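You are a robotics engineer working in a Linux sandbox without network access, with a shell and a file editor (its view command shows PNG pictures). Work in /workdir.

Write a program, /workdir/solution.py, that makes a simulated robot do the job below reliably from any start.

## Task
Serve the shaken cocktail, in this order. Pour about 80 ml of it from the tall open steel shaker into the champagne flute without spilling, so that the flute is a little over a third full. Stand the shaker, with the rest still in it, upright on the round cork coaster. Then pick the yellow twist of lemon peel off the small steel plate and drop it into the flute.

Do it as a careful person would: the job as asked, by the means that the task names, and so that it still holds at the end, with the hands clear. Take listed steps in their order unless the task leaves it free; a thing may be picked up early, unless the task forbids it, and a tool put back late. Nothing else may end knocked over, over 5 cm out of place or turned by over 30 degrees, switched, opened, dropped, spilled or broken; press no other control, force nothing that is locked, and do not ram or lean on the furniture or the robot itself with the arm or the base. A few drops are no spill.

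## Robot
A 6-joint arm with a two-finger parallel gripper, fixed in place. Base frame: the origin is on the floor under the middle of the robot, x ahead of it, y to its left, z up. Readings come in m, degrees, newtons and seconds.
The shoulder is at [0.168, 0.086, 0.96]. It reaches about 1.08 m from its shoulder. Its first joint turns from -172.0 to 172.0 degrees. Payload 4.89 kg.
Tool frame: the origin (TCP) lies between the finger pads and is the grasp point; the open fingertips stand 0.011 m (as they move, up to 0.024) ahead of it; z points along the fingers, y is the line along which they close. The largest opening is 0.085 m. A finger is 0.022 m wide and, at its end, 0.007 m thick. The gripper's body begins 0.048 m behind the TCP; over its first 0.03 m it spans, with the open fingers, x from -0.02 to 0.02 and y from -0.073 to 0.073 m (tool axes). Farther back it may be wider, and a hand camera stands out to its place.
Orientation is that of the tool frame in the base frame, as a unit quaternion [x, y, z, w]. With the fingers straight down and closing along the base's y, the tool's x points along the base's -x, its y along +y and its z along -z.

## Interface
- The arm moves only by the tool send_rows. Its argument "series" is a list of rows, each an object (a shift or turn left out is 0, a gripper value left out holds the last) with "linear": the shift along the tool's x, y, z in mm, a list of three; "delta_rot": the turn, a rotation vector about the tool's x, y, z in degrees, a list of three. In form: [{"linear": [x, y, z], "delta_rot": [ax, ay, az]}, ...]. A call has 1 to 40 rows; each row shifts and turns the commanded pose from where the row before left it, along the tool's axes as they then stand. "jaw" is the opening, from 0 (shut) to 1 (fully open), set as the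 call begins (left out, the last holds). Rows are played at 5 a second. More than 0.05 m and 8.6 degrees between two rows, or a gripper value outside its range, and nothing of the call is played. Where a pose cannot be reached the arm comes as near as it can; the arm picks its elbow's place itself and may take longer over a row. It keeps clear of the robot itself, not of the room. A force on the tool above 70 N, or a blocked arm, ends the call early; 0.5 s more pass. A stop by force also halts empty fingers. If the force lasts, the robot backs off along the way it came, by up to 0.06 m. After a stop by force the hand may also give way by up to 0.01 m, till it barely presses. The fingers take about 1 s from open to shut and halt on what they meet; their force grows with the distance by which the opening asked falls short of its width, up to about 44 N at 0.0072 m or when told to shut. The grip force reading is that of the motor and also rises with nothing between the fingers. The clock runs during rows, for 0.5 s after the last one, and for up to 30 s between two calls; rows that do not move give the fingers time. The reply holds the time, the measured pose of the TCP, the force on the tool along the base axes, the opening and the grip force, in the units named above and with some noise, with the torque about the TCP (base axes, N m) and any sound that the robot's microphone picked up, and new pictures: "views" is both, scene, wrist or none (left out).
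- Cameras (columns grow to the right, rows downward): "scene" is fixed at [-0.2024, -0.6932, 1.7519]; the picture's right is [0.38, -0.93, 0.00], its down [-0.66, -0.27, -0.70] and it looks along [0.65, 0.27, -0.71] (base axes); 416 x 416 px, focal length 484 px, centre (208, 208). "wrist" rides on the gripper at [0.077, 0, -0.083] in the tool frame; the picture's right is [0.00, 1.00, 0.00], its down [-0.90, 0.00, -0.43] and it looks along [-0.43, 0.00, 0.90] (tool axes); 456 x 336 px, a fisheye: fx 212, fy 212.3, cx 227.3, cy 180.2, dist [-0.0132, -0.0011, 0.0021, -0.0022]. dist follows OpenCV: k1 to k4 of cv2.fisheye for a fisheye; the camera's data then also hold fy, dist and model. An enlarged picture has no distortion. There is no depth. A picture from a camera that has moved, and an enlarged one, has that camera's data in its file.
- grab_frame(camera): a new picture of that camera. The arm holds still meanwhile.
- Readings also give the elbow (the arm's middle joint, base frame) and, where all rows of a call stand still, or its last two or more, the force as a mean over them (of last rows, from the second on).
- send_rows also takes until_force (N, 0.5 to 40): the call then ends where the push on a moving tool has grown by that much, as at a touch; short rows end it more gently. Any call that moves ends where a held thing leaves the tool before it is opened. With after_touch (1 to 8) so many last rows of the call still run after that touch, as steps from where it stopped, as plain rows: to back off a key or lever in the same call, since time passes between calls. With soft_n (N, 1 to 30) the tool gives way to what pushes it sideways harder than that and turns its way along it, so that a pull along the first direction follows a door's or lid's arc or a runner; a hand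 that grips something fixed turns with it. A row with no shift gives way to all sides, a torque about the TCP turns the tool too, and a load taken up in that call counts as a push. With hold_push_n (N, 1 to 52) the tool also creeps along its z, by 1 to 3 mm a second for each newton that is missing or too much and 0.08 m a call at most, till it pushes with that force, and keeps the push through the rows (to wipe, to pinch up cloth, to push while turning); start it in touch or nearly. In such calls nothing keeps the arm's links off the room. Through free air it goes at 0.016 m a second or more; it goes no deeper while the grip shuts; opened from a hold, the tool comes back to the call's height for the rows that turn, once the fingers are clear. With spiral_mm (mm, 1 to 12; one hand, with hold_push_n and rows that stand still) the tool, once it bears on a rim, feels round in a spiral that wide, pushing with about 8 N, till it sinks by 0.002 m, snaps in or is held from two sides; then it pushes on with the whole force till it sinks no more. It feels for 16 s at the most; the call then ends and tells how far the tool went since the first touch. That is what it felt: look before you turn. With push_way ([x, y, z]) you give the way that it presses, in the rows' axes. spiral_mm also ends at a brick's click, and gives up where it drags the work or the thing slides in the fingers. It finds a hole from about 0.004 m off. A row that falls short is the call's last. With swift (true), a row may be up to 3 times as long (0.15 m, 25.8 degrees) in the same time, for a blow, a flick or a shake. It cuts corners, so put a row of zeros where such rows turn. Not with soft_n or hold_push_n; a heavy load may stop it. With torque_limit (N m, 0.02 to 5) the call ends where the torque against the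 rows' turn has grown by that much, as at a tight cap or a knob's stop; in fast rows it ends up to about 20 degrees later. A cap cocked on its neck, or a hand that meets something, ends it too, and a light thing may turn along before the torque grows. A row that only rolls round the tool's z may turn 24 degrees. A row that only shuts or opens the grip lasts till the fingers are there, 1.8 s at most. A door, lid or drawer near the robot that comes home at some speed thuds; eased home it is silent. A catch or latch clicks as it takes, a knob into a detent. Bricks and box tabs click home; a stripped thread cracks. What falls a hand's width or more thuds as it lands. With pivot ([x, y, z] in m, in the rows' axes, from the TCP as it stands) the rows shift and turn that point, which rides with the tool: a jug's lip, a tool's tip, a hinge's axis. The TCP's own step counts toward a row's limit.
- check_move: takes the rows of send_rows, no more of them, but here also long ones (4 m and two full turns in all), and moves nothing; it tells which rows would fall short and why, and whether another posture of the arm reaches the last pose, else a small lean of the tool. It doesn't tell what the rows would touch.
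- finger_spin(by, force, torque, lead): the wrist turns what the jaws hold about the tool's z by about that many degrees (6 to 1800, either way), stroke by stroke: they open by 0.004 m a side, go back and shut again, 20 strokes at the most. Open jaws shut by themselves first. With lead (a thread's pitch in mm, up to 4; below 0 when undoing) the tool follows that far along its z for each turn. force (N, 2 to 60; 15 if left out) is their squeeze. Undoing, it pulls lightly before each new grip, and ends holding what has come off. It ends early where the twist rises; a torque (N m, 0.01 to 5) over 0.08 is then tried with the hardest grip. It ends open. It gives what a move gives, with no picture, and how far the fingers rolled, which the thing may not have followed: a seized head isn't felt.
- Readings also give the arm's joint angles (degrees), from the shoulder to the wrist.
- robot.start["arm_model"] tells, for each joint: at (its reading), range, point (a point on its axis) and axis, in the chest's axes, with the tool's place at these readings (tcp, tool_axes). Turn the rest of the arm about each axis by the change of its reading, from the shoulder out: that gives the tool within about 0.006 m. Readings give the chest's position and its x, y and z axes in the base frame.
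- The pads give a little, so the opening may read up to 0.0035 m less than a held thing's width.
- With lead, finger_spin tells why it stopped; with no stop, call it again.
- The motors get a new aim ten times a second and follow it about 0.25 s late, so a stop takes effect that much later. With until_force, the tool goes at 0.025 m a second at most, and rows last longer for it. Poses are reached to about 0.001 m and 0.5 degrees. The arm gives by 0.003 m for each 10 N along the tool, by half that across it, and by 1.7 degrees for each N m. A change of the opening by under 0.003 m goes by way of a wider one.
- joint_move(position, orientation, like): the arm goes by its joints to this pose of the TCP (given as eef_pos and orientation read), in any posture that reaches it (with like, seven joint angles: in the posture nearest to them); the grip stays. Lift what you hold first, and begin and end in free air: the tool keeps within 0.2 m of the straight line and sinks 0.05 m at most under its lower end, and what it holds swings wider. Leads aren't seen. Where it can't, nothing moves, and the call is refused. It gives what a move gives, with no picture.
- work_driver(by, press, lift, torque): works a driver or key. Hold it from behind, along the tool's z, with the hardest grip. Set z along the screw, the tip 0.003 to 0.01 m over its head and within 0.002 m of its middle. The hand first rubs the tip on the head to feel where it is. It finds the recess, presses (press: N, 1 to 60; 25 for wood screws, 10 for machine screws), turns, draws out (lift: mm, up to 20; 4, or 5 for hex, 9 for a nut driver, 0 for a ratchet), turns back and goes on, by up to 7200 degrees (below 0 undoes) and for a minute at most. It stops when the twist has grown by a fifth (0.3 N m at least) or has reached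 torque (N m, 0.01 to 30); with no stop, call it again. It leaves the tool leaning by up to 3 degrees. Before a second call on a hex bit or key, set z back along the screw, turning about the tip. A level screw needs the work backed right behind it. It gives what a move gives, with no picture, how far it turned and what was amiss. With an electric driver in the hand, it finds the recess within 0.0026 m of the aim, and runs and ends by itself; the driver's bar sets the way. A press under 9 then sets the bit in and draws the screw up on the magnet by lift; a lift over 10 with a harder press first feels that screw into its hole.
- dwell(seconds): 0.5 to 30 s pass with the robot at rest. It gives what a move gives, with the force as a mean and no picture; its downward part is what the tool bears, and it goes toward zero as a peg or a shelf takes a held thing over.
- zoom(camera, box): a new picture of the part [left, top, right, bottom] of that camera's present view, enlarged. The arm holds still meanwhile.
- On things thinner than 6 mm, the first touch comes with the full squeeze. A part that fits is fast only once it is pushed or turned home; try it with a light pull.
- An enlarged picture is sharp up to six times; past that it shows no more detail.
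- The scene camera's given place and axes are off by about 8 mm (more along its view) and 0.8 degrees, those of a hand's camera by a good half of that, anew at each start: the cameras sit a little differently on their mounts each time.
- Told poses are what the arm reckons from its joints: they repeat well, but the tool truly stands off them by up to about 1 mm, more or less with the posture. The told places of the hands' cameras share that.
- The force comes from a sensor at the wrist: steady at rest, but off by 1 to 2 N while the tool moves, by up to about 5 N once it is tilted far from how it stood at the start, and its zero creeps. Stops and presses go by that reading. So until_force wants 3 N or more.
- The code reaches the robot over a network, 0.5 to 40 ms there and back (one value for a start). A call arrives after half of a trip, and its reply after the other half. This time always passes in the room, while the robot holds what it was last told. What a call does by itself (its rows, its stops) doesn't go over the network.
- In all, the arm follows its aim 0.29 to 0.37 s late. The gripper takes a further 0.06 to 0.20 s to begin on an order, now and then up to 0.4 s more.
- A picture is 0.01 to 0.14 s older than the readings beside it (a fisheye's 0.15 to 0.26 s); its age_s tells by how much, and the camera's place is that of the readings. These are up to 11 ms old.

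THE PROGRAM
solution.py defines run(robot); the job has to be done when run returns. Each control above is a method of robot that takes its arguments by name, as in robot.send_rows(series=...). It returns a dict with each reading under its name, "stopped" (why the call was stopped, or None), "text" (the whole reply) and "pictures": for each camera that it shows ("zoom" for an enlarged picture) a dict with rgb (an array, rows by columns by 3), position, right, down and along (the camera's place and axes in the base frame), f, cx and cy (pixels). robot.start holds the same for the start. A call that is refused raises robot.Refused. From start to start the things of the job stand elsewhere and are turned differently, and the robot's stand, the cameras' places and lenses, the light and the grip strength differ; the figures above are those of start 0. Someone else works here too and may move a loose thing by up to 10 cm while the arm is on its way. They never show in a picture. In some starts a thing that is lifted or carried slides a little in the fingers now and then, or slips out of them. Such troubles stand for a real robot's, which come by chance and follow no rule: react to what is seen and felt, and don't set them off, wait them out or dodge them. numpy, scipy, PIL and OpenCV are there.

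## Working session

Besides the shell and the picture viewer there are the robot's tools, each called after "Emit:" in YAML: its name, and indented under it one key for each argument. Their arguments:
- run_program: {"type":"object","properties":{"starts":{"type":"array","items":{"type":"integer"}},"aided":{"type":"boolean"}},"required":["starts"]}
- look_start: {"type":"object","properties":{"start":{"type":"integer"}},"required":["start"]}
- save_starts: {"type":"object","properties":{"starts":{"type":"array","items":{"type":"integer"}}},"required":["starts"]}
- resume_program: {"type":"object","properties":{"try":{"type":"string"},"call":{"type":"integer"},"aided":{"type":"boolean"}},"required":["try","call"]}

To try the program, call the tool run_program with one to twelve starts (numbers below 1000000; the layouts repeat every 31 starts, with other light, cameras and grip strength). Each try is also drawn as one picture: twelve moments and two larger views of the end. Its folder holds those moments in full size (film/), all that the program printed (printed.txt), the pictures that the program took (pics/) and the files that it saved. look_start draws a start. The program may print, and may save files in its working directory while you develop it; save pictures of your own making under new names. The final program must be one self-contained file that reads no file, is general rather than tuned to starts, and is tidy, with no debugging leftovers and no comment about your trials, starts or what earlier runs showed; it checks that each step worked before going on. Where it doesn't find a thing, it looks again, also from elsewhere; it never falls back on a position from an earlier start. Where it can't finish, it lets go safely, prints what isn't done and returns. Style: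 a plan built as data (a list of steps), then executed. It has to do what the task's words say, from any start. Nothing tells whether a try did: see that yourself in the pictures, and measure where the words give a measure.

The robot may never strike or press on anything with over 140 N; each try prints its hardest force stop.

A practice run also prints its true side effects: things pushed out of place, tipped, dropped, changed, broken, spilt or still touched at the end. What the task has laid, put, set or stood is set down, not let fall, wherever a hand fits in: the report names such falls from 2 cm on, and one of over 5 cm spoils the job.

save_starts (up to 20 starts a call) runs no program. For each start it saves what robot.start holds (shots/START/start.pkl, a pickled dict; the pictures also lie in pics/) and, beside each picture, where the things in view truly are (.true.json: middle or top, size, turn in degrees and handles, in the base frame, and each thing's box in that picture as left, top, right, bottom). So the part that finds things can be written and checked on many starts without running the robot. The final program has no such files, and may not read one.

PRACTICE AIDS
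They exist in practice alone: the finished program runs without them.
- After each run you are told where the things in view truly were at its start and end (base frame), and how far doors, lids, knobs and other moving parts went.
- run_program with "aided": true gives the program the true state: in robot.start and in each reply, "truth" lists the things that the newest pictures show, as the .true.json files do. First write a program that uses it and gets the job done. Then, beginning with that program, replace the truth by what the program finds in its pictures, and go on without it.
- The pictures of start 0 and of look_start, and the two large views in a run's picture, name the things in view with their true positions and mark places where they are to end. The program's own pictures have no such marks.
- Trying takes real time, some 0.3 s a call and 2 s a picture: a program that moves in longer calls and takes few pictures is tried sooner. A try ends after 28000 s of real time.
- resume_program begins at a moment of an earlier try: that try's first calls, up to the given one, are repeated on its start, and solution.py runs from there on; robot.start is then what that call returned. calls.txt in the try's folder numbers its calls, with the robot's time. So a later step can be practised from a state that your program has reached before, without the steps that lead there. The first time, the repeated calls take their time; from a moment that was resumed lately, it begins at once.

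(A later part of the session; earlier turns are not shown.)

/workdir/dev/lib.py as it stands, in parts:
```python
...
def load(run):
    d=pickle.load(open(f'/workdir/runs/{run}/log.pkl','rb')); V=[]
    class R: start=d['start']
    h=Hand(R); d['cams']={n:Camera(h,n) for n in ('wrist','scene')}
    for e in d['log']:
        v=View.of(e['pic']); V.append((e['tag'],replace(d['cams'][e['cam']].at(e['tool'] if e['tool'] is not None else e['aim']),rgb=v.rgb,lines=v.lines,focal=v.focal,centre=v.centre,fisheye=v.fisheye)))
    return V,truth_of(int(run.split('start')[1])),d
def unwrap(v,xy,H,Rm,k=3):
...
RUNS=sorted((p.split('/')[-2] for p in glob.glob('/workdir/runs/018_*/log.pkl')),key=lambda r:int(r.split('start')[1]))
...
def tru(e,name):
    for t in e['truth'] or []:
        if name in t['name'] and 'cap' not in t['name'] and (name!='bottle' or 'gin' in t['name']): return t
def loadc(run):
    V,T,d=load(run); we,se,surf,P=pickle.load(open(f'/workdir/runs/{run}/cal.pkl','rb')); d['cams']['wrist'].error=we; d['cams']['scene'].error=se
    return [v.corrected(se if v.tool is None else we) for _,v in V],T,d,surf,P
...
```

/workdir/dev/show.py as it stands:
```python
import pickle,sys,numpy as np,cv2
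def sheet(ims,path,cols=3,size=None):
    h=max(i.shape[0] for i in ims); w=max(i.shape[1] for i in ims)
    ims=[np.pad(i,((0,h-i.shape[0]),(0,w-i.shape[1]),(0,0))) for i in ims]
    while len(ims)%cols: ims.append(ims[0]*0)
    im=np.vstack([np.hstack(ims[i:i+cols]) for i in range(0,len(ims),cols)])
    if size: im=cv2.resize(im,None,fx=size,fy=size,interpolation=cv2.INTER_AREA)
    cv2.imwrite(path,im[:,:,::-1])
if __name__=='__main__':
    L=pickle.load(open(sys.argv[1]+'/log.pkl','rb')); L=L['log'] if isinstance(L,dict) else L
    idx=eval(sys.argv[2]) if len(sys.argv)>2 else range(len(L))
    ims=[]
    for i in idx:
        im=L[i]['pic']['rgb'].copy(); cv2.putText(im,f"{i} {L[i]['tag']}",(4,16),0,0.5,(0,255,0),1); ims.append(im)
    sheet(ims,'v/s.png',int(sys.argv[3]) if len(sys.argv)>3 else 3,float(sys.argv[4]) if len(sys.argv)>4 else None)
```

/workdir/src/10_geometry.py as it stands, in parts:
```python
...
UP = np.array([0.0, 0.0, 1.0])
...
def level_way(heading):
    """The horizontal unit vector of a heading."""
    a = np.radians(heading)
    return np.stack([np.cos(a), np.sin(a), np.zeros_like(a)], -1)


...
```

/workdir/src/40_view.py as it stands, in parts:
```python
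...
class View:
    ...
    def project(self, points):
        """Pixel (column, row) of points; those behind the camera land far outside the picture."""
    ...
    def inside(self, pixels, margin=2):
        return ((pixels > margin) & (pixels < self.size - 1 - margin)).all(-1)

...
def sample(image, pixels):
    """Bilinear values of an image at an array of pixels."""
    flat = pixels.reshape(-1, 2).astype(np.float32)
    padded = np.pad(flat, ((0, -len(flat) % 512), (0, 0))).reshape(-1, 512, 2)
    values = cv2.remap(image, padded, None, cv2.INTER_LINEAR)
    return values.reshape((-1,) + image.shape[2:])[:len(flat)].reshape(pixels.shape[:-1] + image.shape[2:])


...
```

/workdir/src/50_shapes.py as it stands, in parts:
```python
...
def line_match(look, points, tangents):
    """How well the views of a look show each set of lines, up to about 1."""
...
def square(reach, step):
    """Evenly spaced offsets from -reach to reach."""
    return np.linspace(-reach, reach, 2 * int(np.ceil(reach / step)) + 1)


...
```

View /workdir/v/s.png

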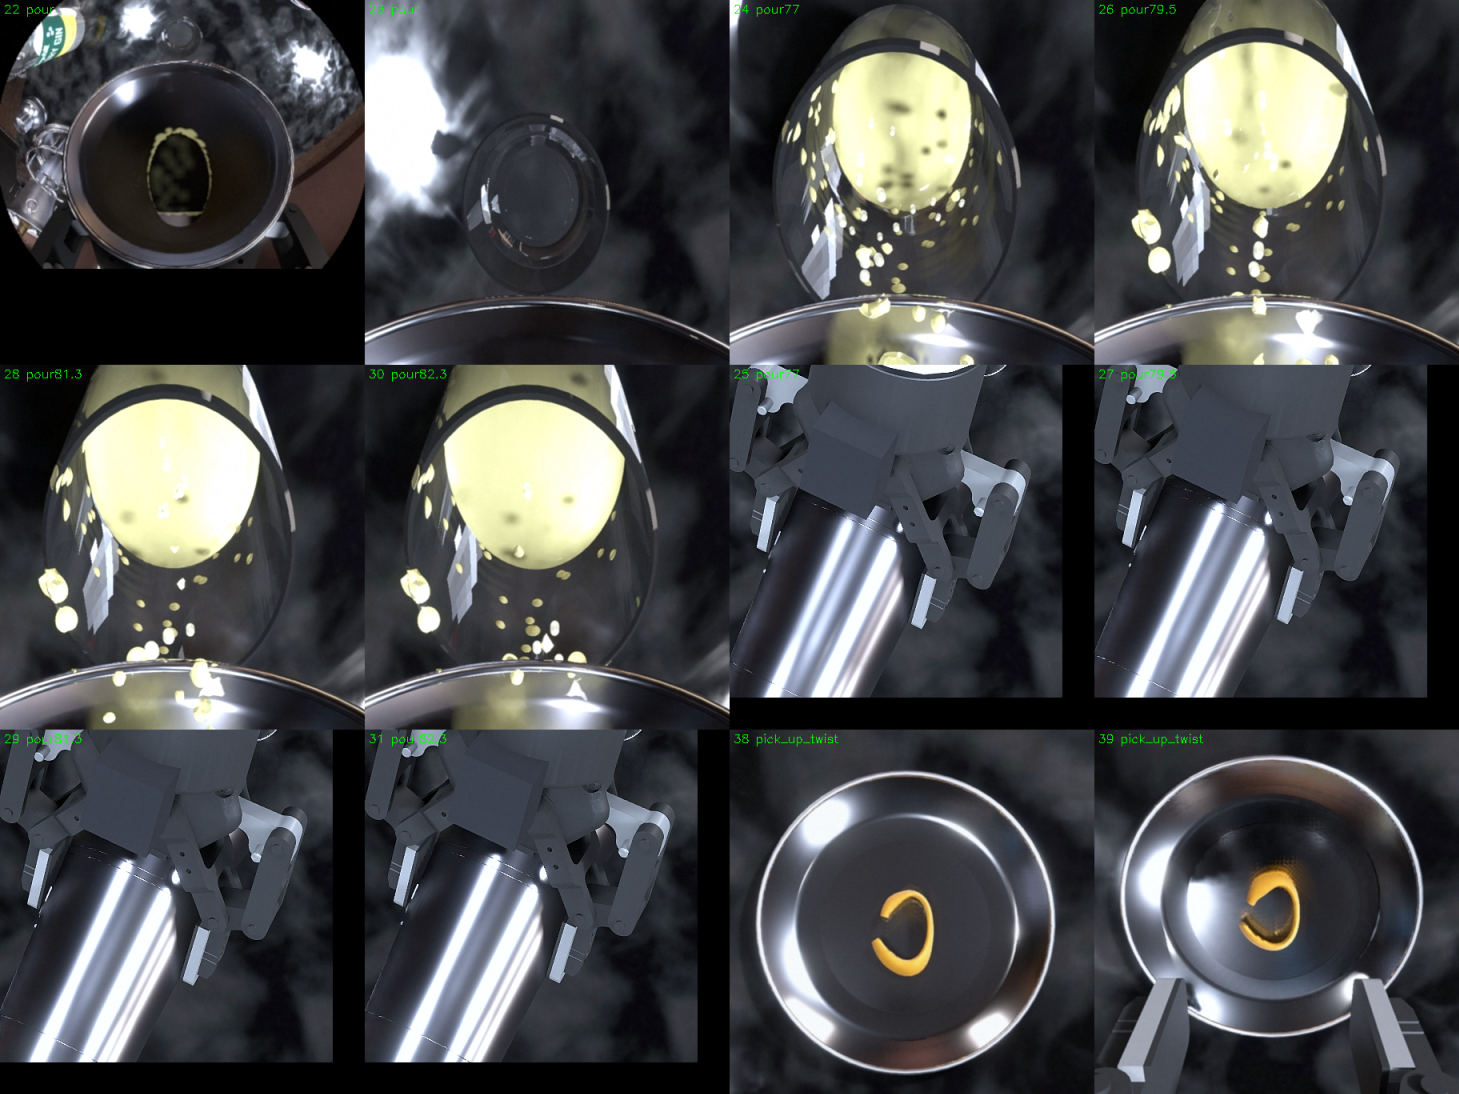

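```bash
cd /workdir; cat > dev/r1.py <<'E'
exec(open('/workdir/dev/lib.py').read())
V,T,d,surf,P=loadc('018_start94')
for i in (23,30,38,40): print(i,json.dumps(d['log'][i]['truth']))
v=V[30]; print(v.position-P['flute'],v.axes[:,2],v.focal,v.centre,v.size)
E
python dev/r1.py; ls runs/018_start94; cat runs/018_start94/printed.txt; tail -30 runs/018_start94/calls.txt
```

```text
23 [{"name": "cocktail shaker", "centre": [0.22, -0.636, 1.147], "size": [0.094, 0.094, 0.176], "yaw": 165.0, "tilt": 67, "foot_top_z": [1.053, 1.24]}, {"name": "champagne flute", "centre": [0.295, -0.56, 0.991], "size": [0.054, 0.054, 0.143], "yaw": -4.0, "tilt": 0, "foot_top_z": [0.92, 1.063]}, {"name": "coaster", "centre": [0.553, -0.408, 0.923], "size": [0.1, 0.1, 0.006], "yaw": 81.0, "tilt": 0, "foot_top_z": [0.92, 0.926]}, {"name": "lemon twist", "centre": [0.568, -0.609, 0.927], "size": [0.035, 0.026, 0.009], "yaw": 0.0, "tilt": 2, "foot_top_z": [0.922, 0.932]}, {"name": "Ivystill gin bottle", "centre": [0.174, -0.378, 1.036], "size": [0.091, 0.091, 0.232], "yaw": 6.0, "tilt": 0, "foot_top_z": [0.92, 1.152]}, {"name": "jigger", "centre": [0.381, -0.445, 0.958], "size": [0.052, 0.051, 0.076], "yaw": 0.0, "tilt": 0, "foot_top_z": [0.92, 0.996]}, {"name": "sugar syrup bottle", "centre": [-0.109, -0.572, 0.985], "size": [0.062, 0.062, 0.118], "yaw": -75.0, "tilt": 0, "foot_top_z": [0.926, 1.044]}, {"name": "garnish plate", "centre": [0.57, -0.61, 0.926], "size": [0.123, 0.123, 0.012], "yaw": 0.0, "tilt": 0, "foot_top_z": [0.92, 0.931]}, {"name": "shaker cap", "centre": [-0.06, -0.378, 0.988], "size": [0.049, 0.048, 0.026], "yaw": 0.0, "tilt": 0, "foot_top_z": [0.975, 1.001]}, {"name": "strainer lid", "centre": [-0.06, -0.378, 0.958], "size": [0.091, 0.089, 0.076], "yaw": 0.0, "tilt": 0, "foot_top_z":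 [0.92, 0.995]}]
30 [{"name": "cocktail shaker", "centre": [0.222, -0.633, 1.107], "size": [0.094, 0.094, 0.176], "yaw": 146.0, "tilt": 82, "foot_top_z": [1.031, 1.183]}, {"name": "champagne flute", "centre": [0.295, -0.56, 0.991], "size": [0.054, 0.054, 0.143], "yaw": -4.0, "tilt": 0, "foot_top_z": [0.92, 1.063]}, {"name": "coaster", "centre": [0.553, -0.408, 0.923], "size": [0.1, 0.1, 0.006], "yaw": 81.0, "tilt": 0, "foot_top_z": [0.92, 0.926]}, {"name": "lemon twist", "centre": [0.568, -0.609, 0.927], "size": [0.035, 0.026, 0.009], "yaw": 0.0, "tilt": 2, "foot_top_z": [0.922, 0.932]}, {"name": "jigger", "centre": [0.381, -0.445, 0.958], "size": [0.052, 0.051, 0.076], "yaw": 0.0, "tilt": 0, "foot_top_z": [0.92, 0.996]}, {"name": "Ivystill gin bottle", "centre": [0.174, -0.378, 1.036], "size": [0.091, 0.091, 0.232], "yaw": 6.0, "tilt": 0, "foot_top_z": [0.92, 1.152]}, {"name": "sugar syrup bottle", "centre": [-0.109, -0.572, 0.985], "size": [0.062, 0.062, 0.118], "yaw": -75.0, "tilt": 0, "foot_top_z": [0.926, 1.044]}, {"name": "garnish plate", "centre": [0.57, -0.61, 0.926], "size": [0.123, 0.123, 0.012], "yaw": 0.0, "tilt": 0, "foot_top_z": [0.92, 0.931]}, {"name": "shaker cap", "centre": [-0.06, -0.378, 0.988], "size": [0.049, 0.048, 0.026], "yaw": 0.0, "tilt": 0, "foot_top_z": [0.975, 1.001]}, {"name": "strainer lid", "centre": [-0.06, -0.378, 0.958], "size": [0.091, 0.089, 0.076], "yaw": 0.0, "tilt": 0, "foot_top_z": [0.92, 0.995]}, {"name": "gallery tray", "centre": [-0.162, -0.548, 0.963], "size": [0.307, 0.307, 0.087], "yaw": 0.0, "tilt": 0, "foot_top_z": [0.92, 1.007]}]
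38 [{"name": "cocktail shaker", "centre": [0.553, -0.409, 1.014], "size": [0.094, 0.094, 0.176], "yaw": -159.0, "tilt": 0, "foot_top_z": [0.926, 1.102]}, {"name": "champagne flute", "centre": [0.295, -0.56, 0.991], "size": [0.054, 0.054, 0.143], "yaw": -4.0, "tilt": 0, "foot_top_z": [0.92, 1.063]}, {"name": "coaster", "centre": [0.553, -0.408, 0.923], "size": [0.1, 0.1, 0.006], "yaw": 81.0, "tilt": 0, "foot_top_z": [0.92, 0.926]}, {"name": "lemon twist", "centre": [0.568, -0.609, 0.927], "size": [0.035, 0.026, 0.009], "yaw": 0.0, "tilt": 2, "foot_top_z": [0.922, 0.932]}, {"name": "garnish plate", "centre": [0.57, -0.61, 0.926], "size": [0.123, 0.123, 0.012], "yaw": 0.0, "tilt": 0, "foot_top_z": [0.92, 0.931]}, {"name": "jigger", "centre": [0.381, -0.445, 0.958], "size": [0.052, 0.051, 0.076], "yaw": 0.0, "tilt": 0, "foot_top_z": [0.92, 0.996]}, {"name": "ice tongs", "centre": [0.73, -0.588, 0.935], "size": [0.185, 0.036, 0.03], "yaw": 88.0, "tilt": 0, "foot_top_z": [0.92, 0.95], "handles": [[0.74, -0.609, 0.935]]}, {"name": "ice cube", "centre": [0.766, -0.424, 1.007], "size": [0.024, 0.024, 0.024], "yaw": -151.0, "tilt": 3, "foot_top_z": [0.994, 1.02]}, {"name": "ice cube", "centre": [0.795, -0.442, 0.983], "size": [0.023, 0.023, 0.024], "yaw": -75.0, "tilt": 90, "foot_top_z": [0.971, 0.995]}, {"name": "ice cube", "centre": [0.764, -0.379, 1.007], "size": [0.024, 0.024, 0.024], "yaw": 154.0, "tilt": 12, "foot_top_z": [0.991, 1.022]}, {"name": "ice cube", "centre": [0.81, -0.4, 1.007], "size": [0.024, 0.024, 0.024], "yaw": 30.0, "tilt": 0, "foot_top_z": [0.996, 1.019]}, {"name": "Ivystill gin bottle", "centre": [0.174, -0.378, 1.036], "size": [0.091, 0.091, 0.232], "yaw": 6.0, "tilt": 0, "foot_top_z": [0.92, 1.152]}, {"name": "ice cube", "centre": [0.827, -0.44, 0.969],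 "size": [0.024, 0.024, 0.024], "yaw": -65.0, "tilt": 47, "foot_top_z": [0.948, 0.989]}, {"name": "ice cube", "centre": [0.81, -0.4, 0.984], "size": [0.024, 0.024, 0.024], "yaw": 0.0, "tilt": 0, "foot_top_z": [0.972, 0.996]}, {"name": "ice pail", "centre": [0.81, -0.4, 0.97], "size": [0.14, 0.14, 0.1], "yaw": 0.0, "tilt": 0, "foot_top_z": [0.92, 1.02]}, {"name": "ice cube", "centre": [0.807, -0.352, 1.007], "size": [0.024, 0.023, 0.024], "yaw": 92.0, "tilt": 2, "foot_top_z": [0.994, 1.019]}]
40 [{"name": "cocktail shaker", "centre": [0.553, -0.409, 1.014], "size": [0.094, 0.094, 0.176], "yaw": -159.0, "tilt": 0, "foot_top_z": [0.926, 1.102]}, {"name": "champagne flute", "centre": [0.295, -0.56, 0.991], "size": [0.054, 0.054, 0.143], "yaw": -4.0, "tilt": 0, "foot_top_z": [0.92, 1.063]}, {"name": "coaster", "centre": [0.553, -0.408, 0.923], "size": [0.1, 0.1, 0.006], "yaw": 81.0, "tilt": 0, "foot_top_z": [0.92, 0.926]}, {"name": "lemon twist", "centre": [0.568, -0.609, 0.995], "size": [0.035, 0.026, 0.009], "yaw": 0.0, "tilt": 2, "foot_top_z": [0.99, 1.0]}, {"name": "garnish plate", "centre": [0.57, -0.61, 0.926], "size": [0.123, 0.123, 0.012], "yaw": 0.0, "tilt": 0, "foot_top_z": [0.92, 0.931]}, {"name": "ice tongs", "centre": [0.73, -0.588, 0.935], "size": [0.185, 0.036, 0.03], "yaw": 88.0, "tilt": 0, "foot_top_z": [0.92, 0.95], "handles": [[0.74, -0.609, 0.935]]}, {"name": "jigger", "centre": [0.381, -0.445, 0.958], "size": [0.052, 0.051, 0.076], "yaw": 0.0, "tilt": 0, "foot_top_z": [0.92, 0.996]}, {"name": "ice cube", "centre": [0.766, -0.424, 1.007], "size": [0.024, 0.024, 0.024], "yaw": -151.0, "tilt": 3, "foot_top_z": [0.994, 1.02]}, {"name": "ice cube", "centre": [0.795, -0.442, 0.983], "size": [0.023, 0.023, 0.024], "yaw": -75.0, "tilt": 90, "foot_top_z": [0.971,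 0.995]}, {"name": "ice cube", "centre": [0.764, -0.379, 1.007], "size": [0.024, 0.024, 0.024], "yaw": 154.0, "tilt": 12, "foot_top_z": [0.991, 1.022]}, {"name": "ice cube", "centre": [0.827, -0.44, 0.969], "size": [0.024, 0.024, 0.024], "yaw": -65.0, "tilt": 47, "foot_top_z": [0.948, 0.989]}, {"name": "ice cube", "centre": [0.81, -0.4, 1.007], "size": [0.024, 0.024, 0.024], "yaw": 30.0, "tilt": 0, "foot_top_z": [0.996, 1.019]}, {"name": "ice cube", "centre": [0.81, -0.4, 0.984], "size": [0.024, 0.024, 0.024], "yaw": 0.0, "tilt": 0, "foot_top_z": [0.972, 0.996]}, {"name": "ice pail", "centre": [0.81, -0.4, 0.97], "size": [0.14, 0.14, 0.1], "yaw": 0.0, "tilt": 0, "foot_top_z": [0.92, 1.02]}, {"name": "ice cube", "centre": [0.85, -0.42, 0.984], "size": [0.024, 0.025, 0.024], "yaw": -61.0, "tilt": 89, "foot_top_z": [0.971, 0.997]}, {"name": "ice cube", "centre": [0.849, -0.418, 0.96], "size": [0.024, 0.024, 0.024], "yaw": -32.0, "tilt": 2, "foot_top_z": [0.947, 0.973]}]
[0.0226 0.0173 0.2373] [-0.57   -0.5725 -0.5894] [573.7 573.7] [224.5 683.5] [456 456]
cal.pkl
calls.txt
film
film.png
log.pkl
pics
printed.txt
solution.py
96 140.6 s zoom
97 143.1 s send_rows
98 143.4 s check_move
99 145.5 s send_rows
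100 146.8 s dwell
101 146.9 s zoom
102 149.2 s send_rows
103 153.3 s send_rows
104 155.0 s send_rows
105 157.7 s send_rows
106 160.2 s send_rows
107 161.5 s dwell
108 161.5 s zoom
109 162.0 s check_move
110 170.7 s send_rows
111 172.0 s dwell
112 172.1 s zoom
113 175.2 s send_rows
114 176.5 s dwell
115 176.6 s zoom
116 178.8 s send_rows
117 180.2 s dwell
118 180.2 s zoom
119 183.3 s send_rows
120 184.7 s dwell
121 184.7 s zoom
122 188.0 s send_rows
123 189.3 s dwell
124 189.4 s zoom
125 189.4 s zoom
```

```bash
cd /workdir; cat > dev/r2.py <<'E'
exec(open('/workdir/dev/lib.py').read())
ims=[]
for run in RUNS:
    L=pickle.load(open(f'/workdir/runs/{run}/log.pkl','rb'))['log']
    if len(L)<31: continue
    for i in (24,30):
        im=L[i]['pic']['rgb'].copy(); cv2.putText(im,f"{run[9:]} {i} t{tru(L[i],'shaker')['tilt']}",(4,440),0,0.9,(0,255,0),2); ims.append(im)
sheet(ims,'v/s.png',6,0.55)
E
python dev/r2.py
```

```text
(no output)
```

View /workdir/v/s.png

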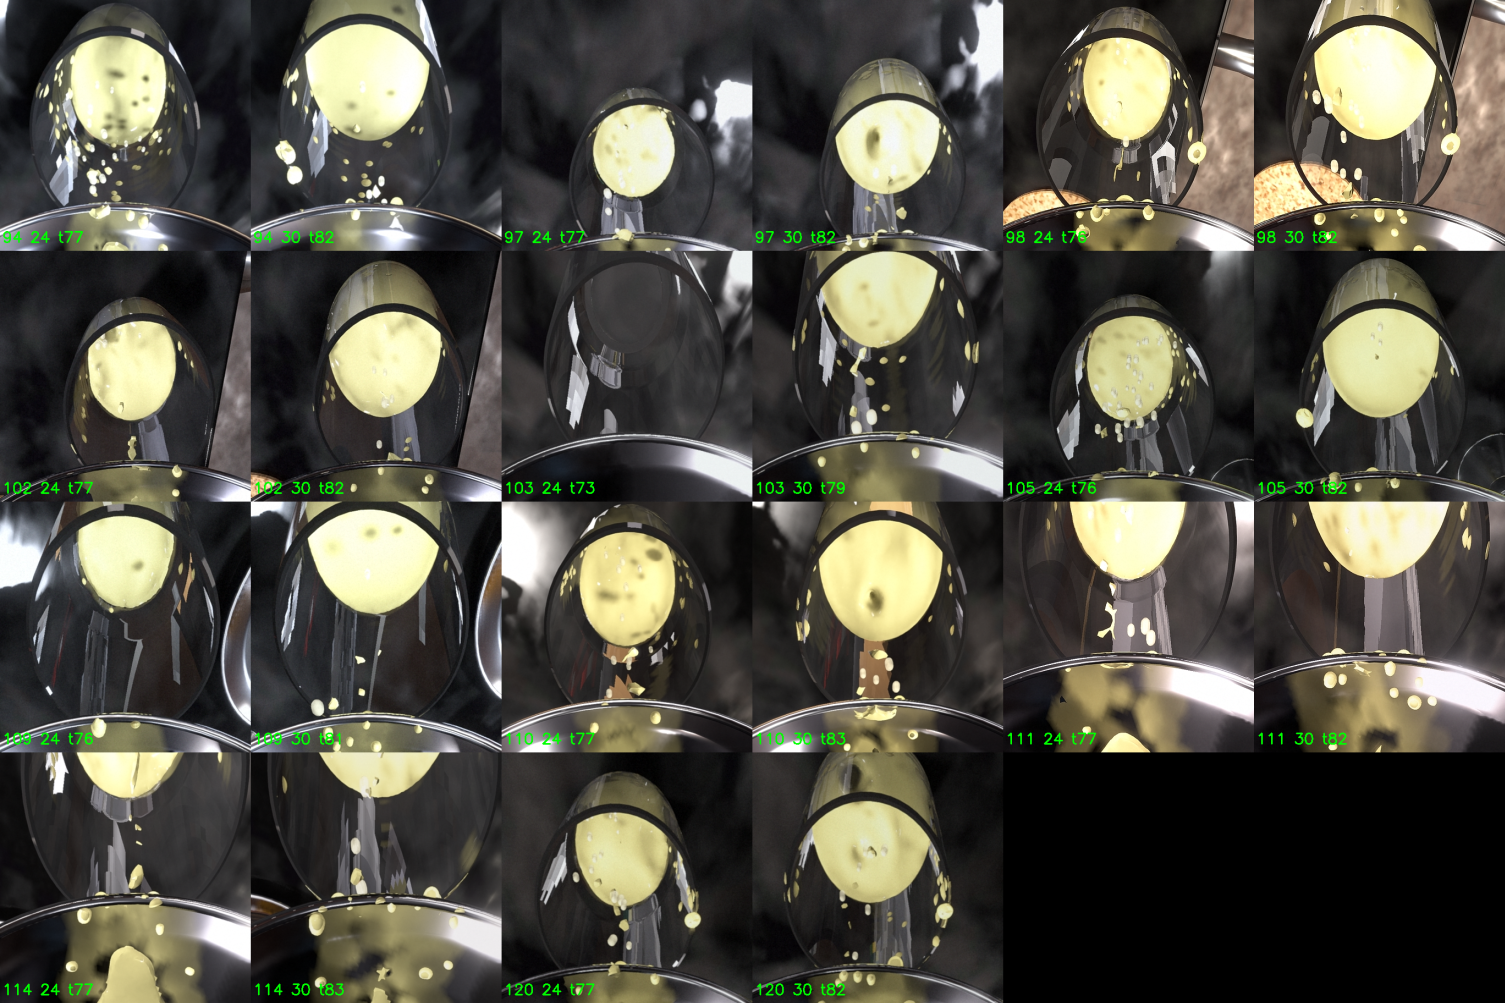

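```bash
cd /workdir; cat > dev/r3.py <<'E'
exec(open('/workdir/dev/lib.py').read())
ims=[]
for run in RUNS:
    V,T,d,surf,P=loadc(run)
    if len(V)<47: continue
    for i in (46,45): ims.append(unwrap(V[i],T['flute'],100,36))
    cv2.putText(ims[-2],run[9:],(120,20),0,0.6,(0,255,0),2)
sheet(ims,'v/s.png',8,0.95)
E
python dev/r3.py
```

```text
(no output)
```

View /workdir/v/s.png

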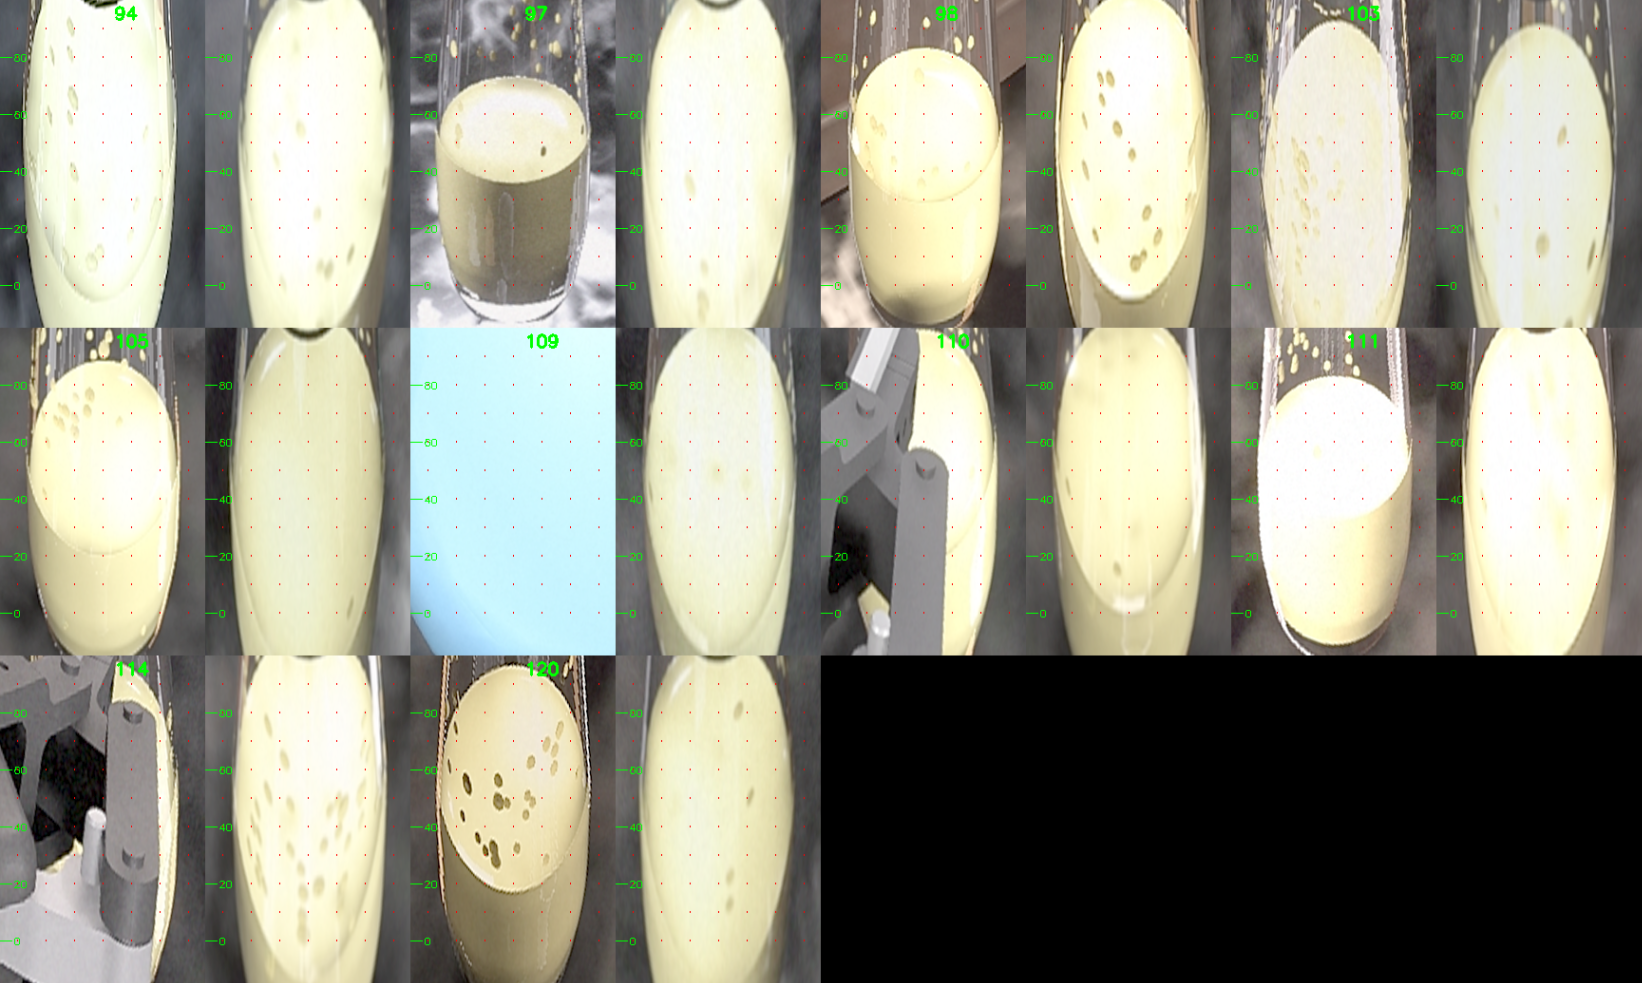

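```bash
cd /workdir; cat > dev/r4.py <<'E'
exec(open('/workdir/dev/lib.py').read())
INNER=np.array([(13,0),(14,19),(20,23),(28,24.7),(40,25.3),(50,25.3),(60,25.0),(90,22.7),(142,19.7)])/1000
def disc(view,foot,arc=100,reach=0.004,far=False):
    rgb=view.rgb.astype(np.float32); tone=cv2.GaussianBlur(np.sqrt(np.maximum(2*rgb[...,1]-rgb[...,2],0)),(0,0),1.0)
    tow=view.position-foot; facing=np.degrees(np.arctan2(tow[1],tow[0]))+(180 if far else 0)
    ways=level_way(facing+np.linspace(-arc,arc,60))
    def score(c,w):
        r=np.interp(c[:,2]-foot[2],*INNER.T)[:,None,None]
        pi,po=(view.project(c[:,None]+(r+s*w)*ways) for s in (-1,1))
        ok=view.inside(pi)&view.inside(po)
        return (ok*np.minimum(sample(tone,pi)-sample(tone,po),9)).sum(1)/np.maximum(ok.sum(1),30)
    best=foot+0.05*UP
    for rs,ss,w in [((reach,reach,0.036),(0.0005,0.0005,0.002),0.0006),((min(reach,0.0006),min(reach,0.0006),0.004),(0.0001,0.0001,0.0005),0.0003)]:
        c=best+np.array(list(itertools.product(*[square(r,s) for r,s in zip(rs,ss)])))
        s=score(c,w); best=c[s.argmax()]
    return best-foot,s.max()
for run in RUNS[int(sys.argv[1])::2]:
    V,T,d,surf,P=loadc(run)
    if len(V)<31: continue
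    foot=np.append(T['flute'],surf); out=[]
    for i in (24,26,28,30):
        b,s=disc(V[i],foot); out.append('t%d h%.1f(%.1f) %.1f,%.1f'%(tru(d['log'][i],'shaker')['tilt'],b[2]*1e3,s,*(b[:2]*1e3)))
    for i in (31,35,46):
        if len(V)>i: b,s=disc(V[i],np.append(T['flute'],0.92),far=True,reach=0.001); out.append('S%.1f(%.1f)'%(b[2]*1e3,s))
    print(run[9:],'dz%.1f'%((surf-.92)*1e3),' | '.join(out))
E
export OMP_NUM_THREADS=1; python dev/r4.py 0 > /tmp/a & python dev/r4.py 1 > /tmp/b; wait; cat /tmp/a /tmp/b
```

```text
94 dz0.5 t77 h89.5(2.5) -3.2,-1.1 | t80 h42.5(2.2) 1.9,3.0 | t81 h56.0(3.0) 1.7,3.2 | t82 h65.5(3.0) 1.5,2.5 | S20.5(0.5) | S70.0(0.4) | S70.0(2.2)
97 dz-0.1 t77 h26.0(3.0) 3.6,1.3 | t79 h87.0(2.1) 4.6,2.4 | t81 h56.0(2.3) -1.6,-0.2 | t82 h64.0(2.6) -2.1,-0.6 | S56.0(1.3) | S10.0(0.0) | S56.0(2.0)
102 dz1.9 t77 h25.5(2.1) 4.6,1.2 | t80 h42.0(2.7) -2.3,-0.3 | t81 h55.0(3.3) -2.7,-0.4 | t82 h64.5(3.9) -2.9,-0.3 | S23.5(0.2) | S62.5(1.2)
105 dz1.3 t76 h90.0(2.7) 2.4,-0.8 | t79 h43.5(1.9) -1.4,-1.0 | t81 h53.0(3.3) -1.0,0.2 | t82 h57.5(3.6) -1.4,0.3 | S54.5(1.7) | S55.0(1.6) | S58.5(2.4)
110 dz1.2 t77 h25.0(2.4) -3.2,-2.9 | t80 h40.0(2.5) 2.2,1.5 | t81 h55.5(2.5) 0.7,0.6 | t83 h61.5(2.9) -0.3,-0.3 | S23.0(0.6) | S59.0(2.2) | S61.0(1.5)
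114 dz0.6 t77 h89.5(0.7) 4.0,-0.2 | t80 h86.0(0.3) 4.1,2.7 | t81 h90.0(0.0) 4.6,-4.1 | t83 h88.5(0.0) 4.6,3.3 | S61.0(2.3) | S61.0(1.9) | S61.0(1.1)
98 dz1.3 t76 h82.5(2.6) 4.5,-2.2 | t79 h36.0(2.4) -2.5,-1.1 | t81 h82.5(2.5) 0.6,-3.5 | t82 h61.0(2.6) -2.3,-1.1 | S56.5(2.1) | S57.0(1.5) | S58.5(2.5)
103 dz1.4 t73 h85.0(1.6) -3.6,0.9 | t76 h14.0(1.7) 2.4,-0.5 | t78 h88.0(1.9) 3.7,-2.4 | t79 h52.0(1.7) 3.1,2.1 | S33.0(1.8) | S10.0(0.0) | S37.0(2.1)
109 dz0.3 t76 h18.5(1.8) 1.6,0.6 | t78 h34.5(2.2) -0.8,-0.5 | t80 h45.5(2.1) -2.0,-1.0 | t81 h50.0(2.1) -2.9,-1.4 | S51.0(0.9) | S49.5(1.2) | S19.5(0.0)
111 dz0.0 t77 h25.0(1.7) 3.7,1.9 | t79 h37.0(1.2) 4.3,1.8 | t81 h78.5(1.0) 0.1,3.1 | t82 h86.0(1.2) 0.4,3.3 | S58.0(1.1) | S10.0(0.0) | S60.5(1.5)
120 dz1.9 t77 h85.0(2.7) -3.0,1.5 | t80 h41.5(2.2) -1.5,0.7 | t81 h55.0(2.3) -2.1,0.7 | t82 h58.0(2.3) -2.3,1.0 | S56.5(1.6) | S10.0(0.0) | S61.0(3.0)
```

```bash
cd /workdir; cat > dev/r5.py <<'E'
exec(open('/workdir/dev/lib.py').read())
INNER=np.array([(13,0),(14,19),(20,23),(28,24.7),(40,25.3),(50,25.3),(60,25.0),(90,22.7),(142,19.7)])/1000
ims=[]
for run,h in [(94,.057),(97,.055),(98,.056),(105,.0545),(120,.057),(109,.05)]:
    V,T,d,surf,P=loadc(f'018_start{run}')
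    v=V[30]; im=v.rgb.copy(); foot=np.append(T['flute'],surf)
    for r,hh,c in [(np.interp(h,*INNER.T),h,(255,0,0)),(0.0208,0.1425,(0,255,0))]:
        for u in v.project(foot+hh*UP+r*level_way(np.arange(0,360,6.))): cv2.circle(im,tuple(np.round(u).astype(int)),1,c,-1)
    ims.append(im)
sheet(ims,'v/s.png',3,1.1)
E
python dev/r5.py
```

```text
(no output)
```

View /workdir/v/s.png

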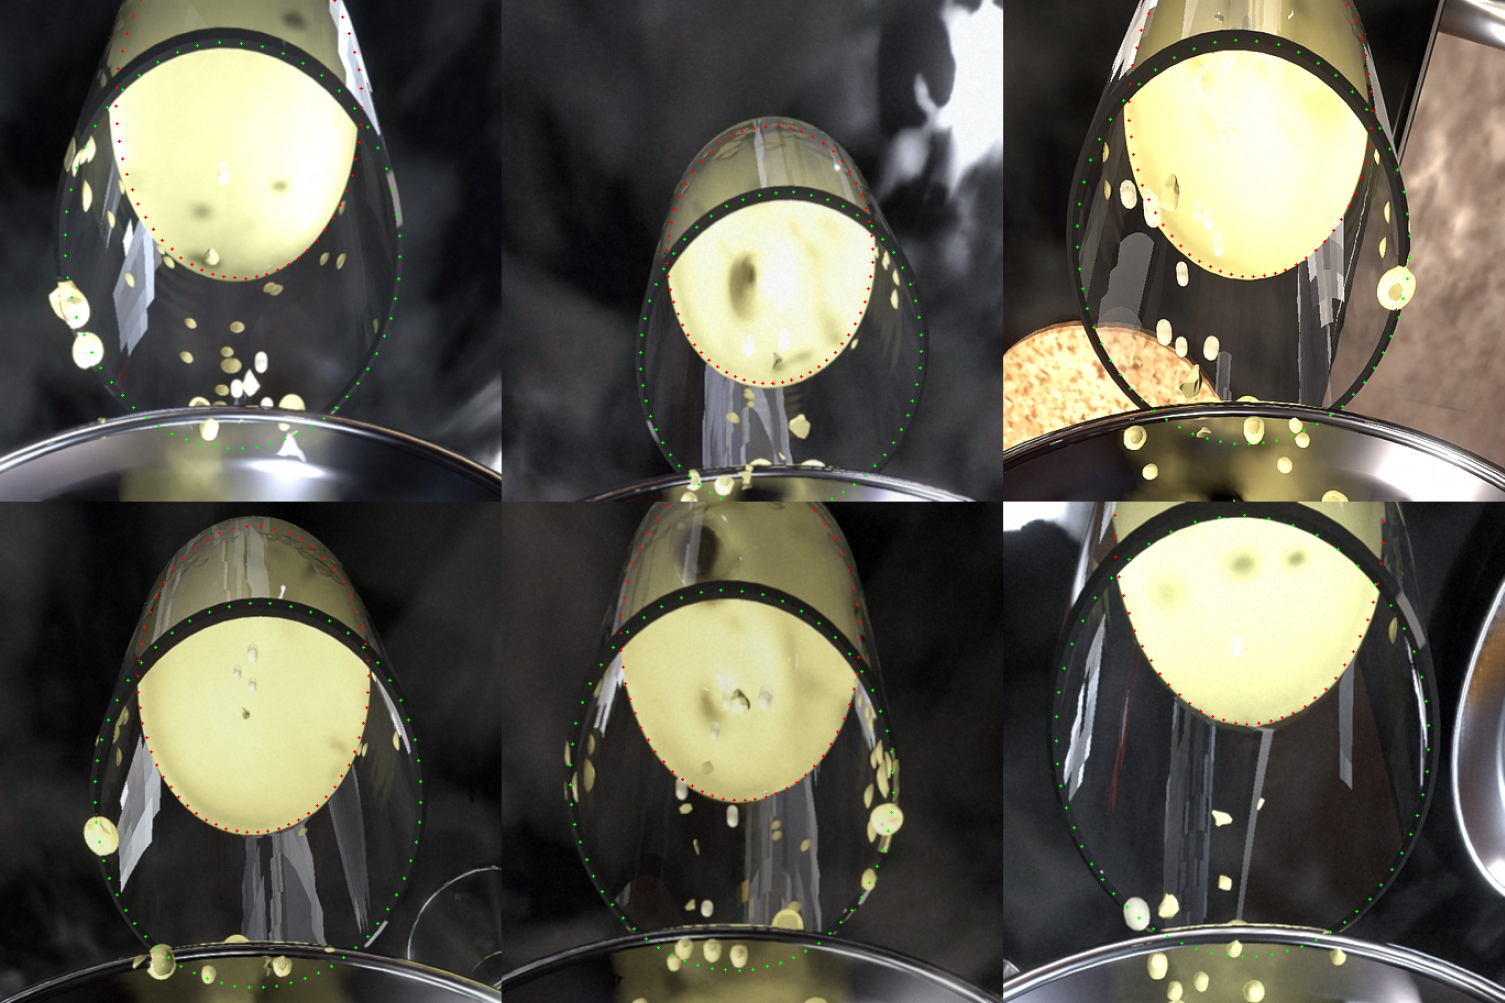

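```bash
cd /workdir; cat > dev/r6.py <<'E'
exec(open('/workdir/dev/lib.py').read())
INNER=np.array([(13,0),(14,19),(20,23),(28,24.7),(40,25.3),(50,25.3),(60,25.0),(90,22.7),(142,19.7)])/1000
def ringm(v,c,r,n=90):
    a=np.arange(0,360,360/n); return line_match([v],c[:,None]+r*level_way(a),level_way(a+90))
def mouth(v,foot,radii=(0.0200,0.0215)):
    c=foot+0.1425*UP
    for rs,ss in [((0.004,0.004,0.003),(0.0003,0.0003,0.001)),((0.0003,0.0003,0.001),(0.0001,0.0001,0.00025))]:
        cs=c+np.array(list(itertools.product(*[square(r,s) for r,s in zip(rs,ss)])))
        s=np.mean([ringm(v,cs,r) for r in radii],0); c=cs[s.argmax()]
    return c-0.1425*UP,s.max()
if __name__=='__main__':
  for run in RUNS[int(sys.argv[1])::2]:
    V,T,d,surf,P=loadc(run)
    if len(V)<31: continue
    foot=np.append(T['flute'],surf); out=[]
    for i in (23,24,26,28,30):
        f,s=mouth(V[i],foot); out.append('%s(%2d)'%(((f-np.append(T['flute'],.92))*1e3).round(1),s*100))
    rs=np.arange(0.0188,0.0226,0.0002); print(run[9:],*out); print('    ',[int(100*ringm(V[30],(f+0.1425*UP)[None],r)[0]) for r in rs])
E
export OMP_NUM_THREADS=1; python dev/r6.py 0 > /tmp/a & python dev/r6.py 1 > /tmp/b; wait; cat /tmp/a /tmp/b
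```

```text
94 [-0.5  0.1  1.8](45) [0.  0.7 1.3](45) [-0.2  0.6  0.8](41) [-0.1  0.9  0.5](35) [-0.1  0.7  1. ](40)
     [7, 7, 5, 7, 12, 17, 34, 28, 18, 17, 31, 25, 22, 46, 33, 18, 10, 9, 8]
97 [0.4 0.1 2.6](43) [0.  0.1 1.9](58) [0.  0.3 1.4](56) [-0.1  0.2  1.6](55) [-0.1  0.1  1.4](52)
     [6, 6, 7, 11, 19, 25, 45, 43, 20, 22, 26, 27, 30, 59, 48, 27, 17, 10, 4]
102 [-0.7  0.   2.4](41) [-0.9 -0.2  1.6](36) [-0.9 -0.3  0.9](38) [-1.  -0.4  1.1](39) [-0.7 -0.1 -0.1](37)
     [7, 9, 10, 12, 17, 21, 39, 35, 27, 16, 14, 19, 23, 39, 28, 23, 16, 12, 10]
105 [ 0.5 -0.3  3.6](47) [ 0.3 -0.3  2.1](45) [0.4 0.2 2.1](43) [0.5 0.1 2.1](42) [0.3 0.  1.8](41)
     [6, 7, 8, 9, 11, 16, 33, 33, 15, 13, 25, 22, 19, 43, 36, 16, 7, 4, 2]
110 [ 0.4 -0.3  3. ](65) [ 0.5 -0.5  1.7](46) [0.3 0.1 1.5](45) [0.2 0.1 1.5](48) [0.1 0.  1.5](50)
     [11, 10, 9, 13, 22, 28, 46, 41, 22, 19, 32, 29, 27, 49, 42, 20, 10, 6, 4]
114 [ 0.3  0.5 -0.2](29) [0.2 0.4 1.3](33) [0.6 0.6 1.1](30) [0.8 0.6 1.1](28) [0.6 0.4 1.1](31)
     [8, 6, 6, 6, 11, 16, 20, 15, 9, 13, 28, 32, 25, 40, 36, 15, 8, 3, 0]
98 [ 0.2 -0.6  2.5](52) [ 0.2 -0.8  1.8](52) [ 0.3 -0.8  1.5](59) [ 0.1 -0.7  1.5](62) [ 0.  -0.7  1.5](60)
     [11, 8, 9, 16, 22, 28, 60, 40, 16, 12, 18, 18, 32, 67, 44, 21, 11, 5, 3]
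103 [-0.6 -0.6  2.1](61) [-0.8 -0.3  1.1](37) [-0.7 -0.3  1.1](42) [-0.8 -0.3  1.1](41) [-0.8 -0.5  1.4](40)
     [5, 6, 8, 9, 14, 20, 42, 22, 10, 17, 25, 20, 21, 40, 30, 14, 10, 6, 4]
109 [0.9 0.3 3.5](66) [1.  0.4 1.5](38) [1.  0.3 1.5](44) [1.  0.5 1.5](46) [0.9 0.3 1.8](47)
     [18, 16, 13, 15, 17, 25, 41, 27, 13, 16, 32, 27, 24, 55, 37, 15, 7, 6, 7]
111 [-0.1 -0.4 -0.5](26) [0.3 0.1 1. ](40) [ 0.2 -0.2  1. ](39) [ 0.2 -0.1  1. ](33) [0.4 0.  0.8](33)
     [4, 5, 4, 5, 9, 17, 37, 21, 10, 15, 38, 32, 17, 31, 18, 4, 2, 0, 0]
120 [0.3 0.  2.9](35) [0.  0.  2.2](31) [-0.3  0.1  1.7](33) [-0.1 -0.1  1.9](38) [-0.1  0.   1.9](40)
     [8, 8, 6, 8, 13, 20, 39, 30, 20, 18, 22, 22, 25, 46, 29, 16, 7, 5, 3]
```

```bash
cd /workdir; cat > dev/r7.py <<'E'
__name__='x'; exec(open('/workdir/dev/r6.py').read())
def level(view,foot,dr,plot=None):
    rgb=np.log(cv2.GaussianBlur(view.rgb.astype(np.float32),(0,0),0.8)+20); tone=3*rgb[...,1]-2*rgb[...,2]
    h=np.arange(0.016,0.1,0.00025); r=(np.interp(h,*INNER.T)+dr)[:,None,None]; ways=level_way(np.arange(0,360,3.))
    pi,po=(view.project(foot+h[:,None,None]*UP+(r+s*0.0003)*ways) for s in (-1,1))
    ok=view.inside(pi)&view.inside(po)
    s=(ok*np.clip(sample(tone,pi)-sample(tone,po),-0.3,1.0)).sum(1)/np.maximum(ok.sum(1),60)
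    s=ndimage.gaussian_filter1d(s,3)
    return h[s.argmax()],s.max()
for run in RUNS[int(sys.argv[1])::2]:
    V,T,d,surf,P=loadc(run)
    if len(V)<31: continue
    foot=np.append(T['flute'],surf); out=[]
    for i in (23,24,26,28,30):
        f,s=mouth(V[i],foot,(0.02,0.0214)); f[2]-=0.001
        out.append('t%d '%tru(d['log'][i],'shaker')['tilt']+'/'.join('%.1f'%(level(V[i],f,dr)[0]*1e3) for dr in ((0,0.0003,0.0006) if i==30 else (0.0003,)))+'(%2d)'%(level(V[i],f,0.0003)[1]*100))
    for i in (31,35,46):
        if len(V)>i: h,s=level(V[i],np.append(T['flute'],0.92),0.0003); out.append('S%.1f(%2d)'%(h*1e3,s*100))
    print(run[9:].rjust(3),' | '.join(out))
E
export OMP_NUM_THREADS=1; python dev/r7.py 0 > /tmp/a & python dev/r7.py 1 > /tmp/b; wait; cat /tmp/a /tmp/b
```

```text
 94 t67 52.5(18) | t77 26.5(19) | t80 43.5(31) | t81 52.3(45) | t82 61.3/60.0/59.0(38) | S23.0( 4) | S64.5( 3) | S18.3(16)
 97 t68 87.5( 6) | t77 23.8(37) | t79 39.3(37) | t81 52.5(52) | t82 59.8/58.3/56.8(47) | S54.0(15) | S16.0( 0) | S55.5(20)
102 t67 54.5( 8) | t77 26.3(37) | t80 41.8(47) | t81 53.8(51) | t82 63.8/62.3/60.8(50) | S99.8( 2) | S60.5(12)
105 t68 54.3( 7) | t76 20.8(28) | t79 37.5(33) | t81 51.5(47) | t82 58.0/56.8/55.3(52) | S55.0(15) | S54.5(22) | S56.3(19)
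110 t68 61.3( 9) | t77 25.5(42) | t80 41.5(52) | t81 54.8(62) | t83 63.0/61.3/59.5(69) | S28.0( 6) | S58.5(17) | S59.0( 8)
114 t57 49.8(17) | t77 28.0(35) | t80 45.0(43) | t81 56.5(38) | t83 63.0/61.8/60.5(51) | S59.3(17) | S58.8(14) | S59.3( 7)
 98 t68 50.3( 7) | t76 19.0(25) | t79 36.5(45) | t81 49.5(60) | t82 60.0/58.5/57.0(60) | S56.3(15) | S56.3( 9) | S57.5(17)
103 t63 28.3( 9) | t73 54.5( 8) | t76 19.0(15) | t78 29.0(48) | t79 37.8/36.8/35.8(56) | S34.3(11) | S16.0( 0) | S35.0(13)
109 t63 99.8(19) | t76 18.5(29) | t78 34.0(69) | t80 47.3(63) | t81 54.0/52.8/51.8(67) | S53.5( 3) | S46.8(12) | S21.0( 0)
111 t57 16.0( 3) | t77 25.8(63) | t79 40.5(63) | t81 54.5(68) | t82 61.5/60.0/58.8(67) | S78.3( 3) | S16.0( 0) | S59.8( 6)
120 t68 55.0( 5) | t77 26.0(32) | t80 43.8(53) | t81 54.3(48) | t82 60.3/59.0/57.8(55) | S56.8(21) | S16.0( 0) | S59.0(27)
```

```bash
cd /workdir; cat > dev/r8.py <<'E'
exec(open('/workdir/dev/lib.py').read())
def top(v,c,half=0.03,k=4000,yaw=0):
    m=np.arange(-half,half,1/k); P=c+m[None,:,None]*level_way(yaw)-m[:,None,None]*level_way(yaw+90)
    return sample(v.rgb,v.project(P))
ims=[]
for run in RUNS:
    V,T,d,surf,P=loadc(run)
    if len(V)<41: continue
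    t=tru(d['log'][38],'twist')
    for i in (38,39): ims.append(top(V[i],np.array(t['centre'])+0.0035*UP,yaw=t['yaw']))
    ims.append(cv2.resize(V[40].rgb,(240,240),interpolation=cv2.INTER_AREA)); cv2.putText(ims[-3],run[9:],(4,20),0,0.6,(0,255,0),2)
sheet(ims,'v/s.png',6,1)
E
python dev/r8.py
```

```text
(no output)
```

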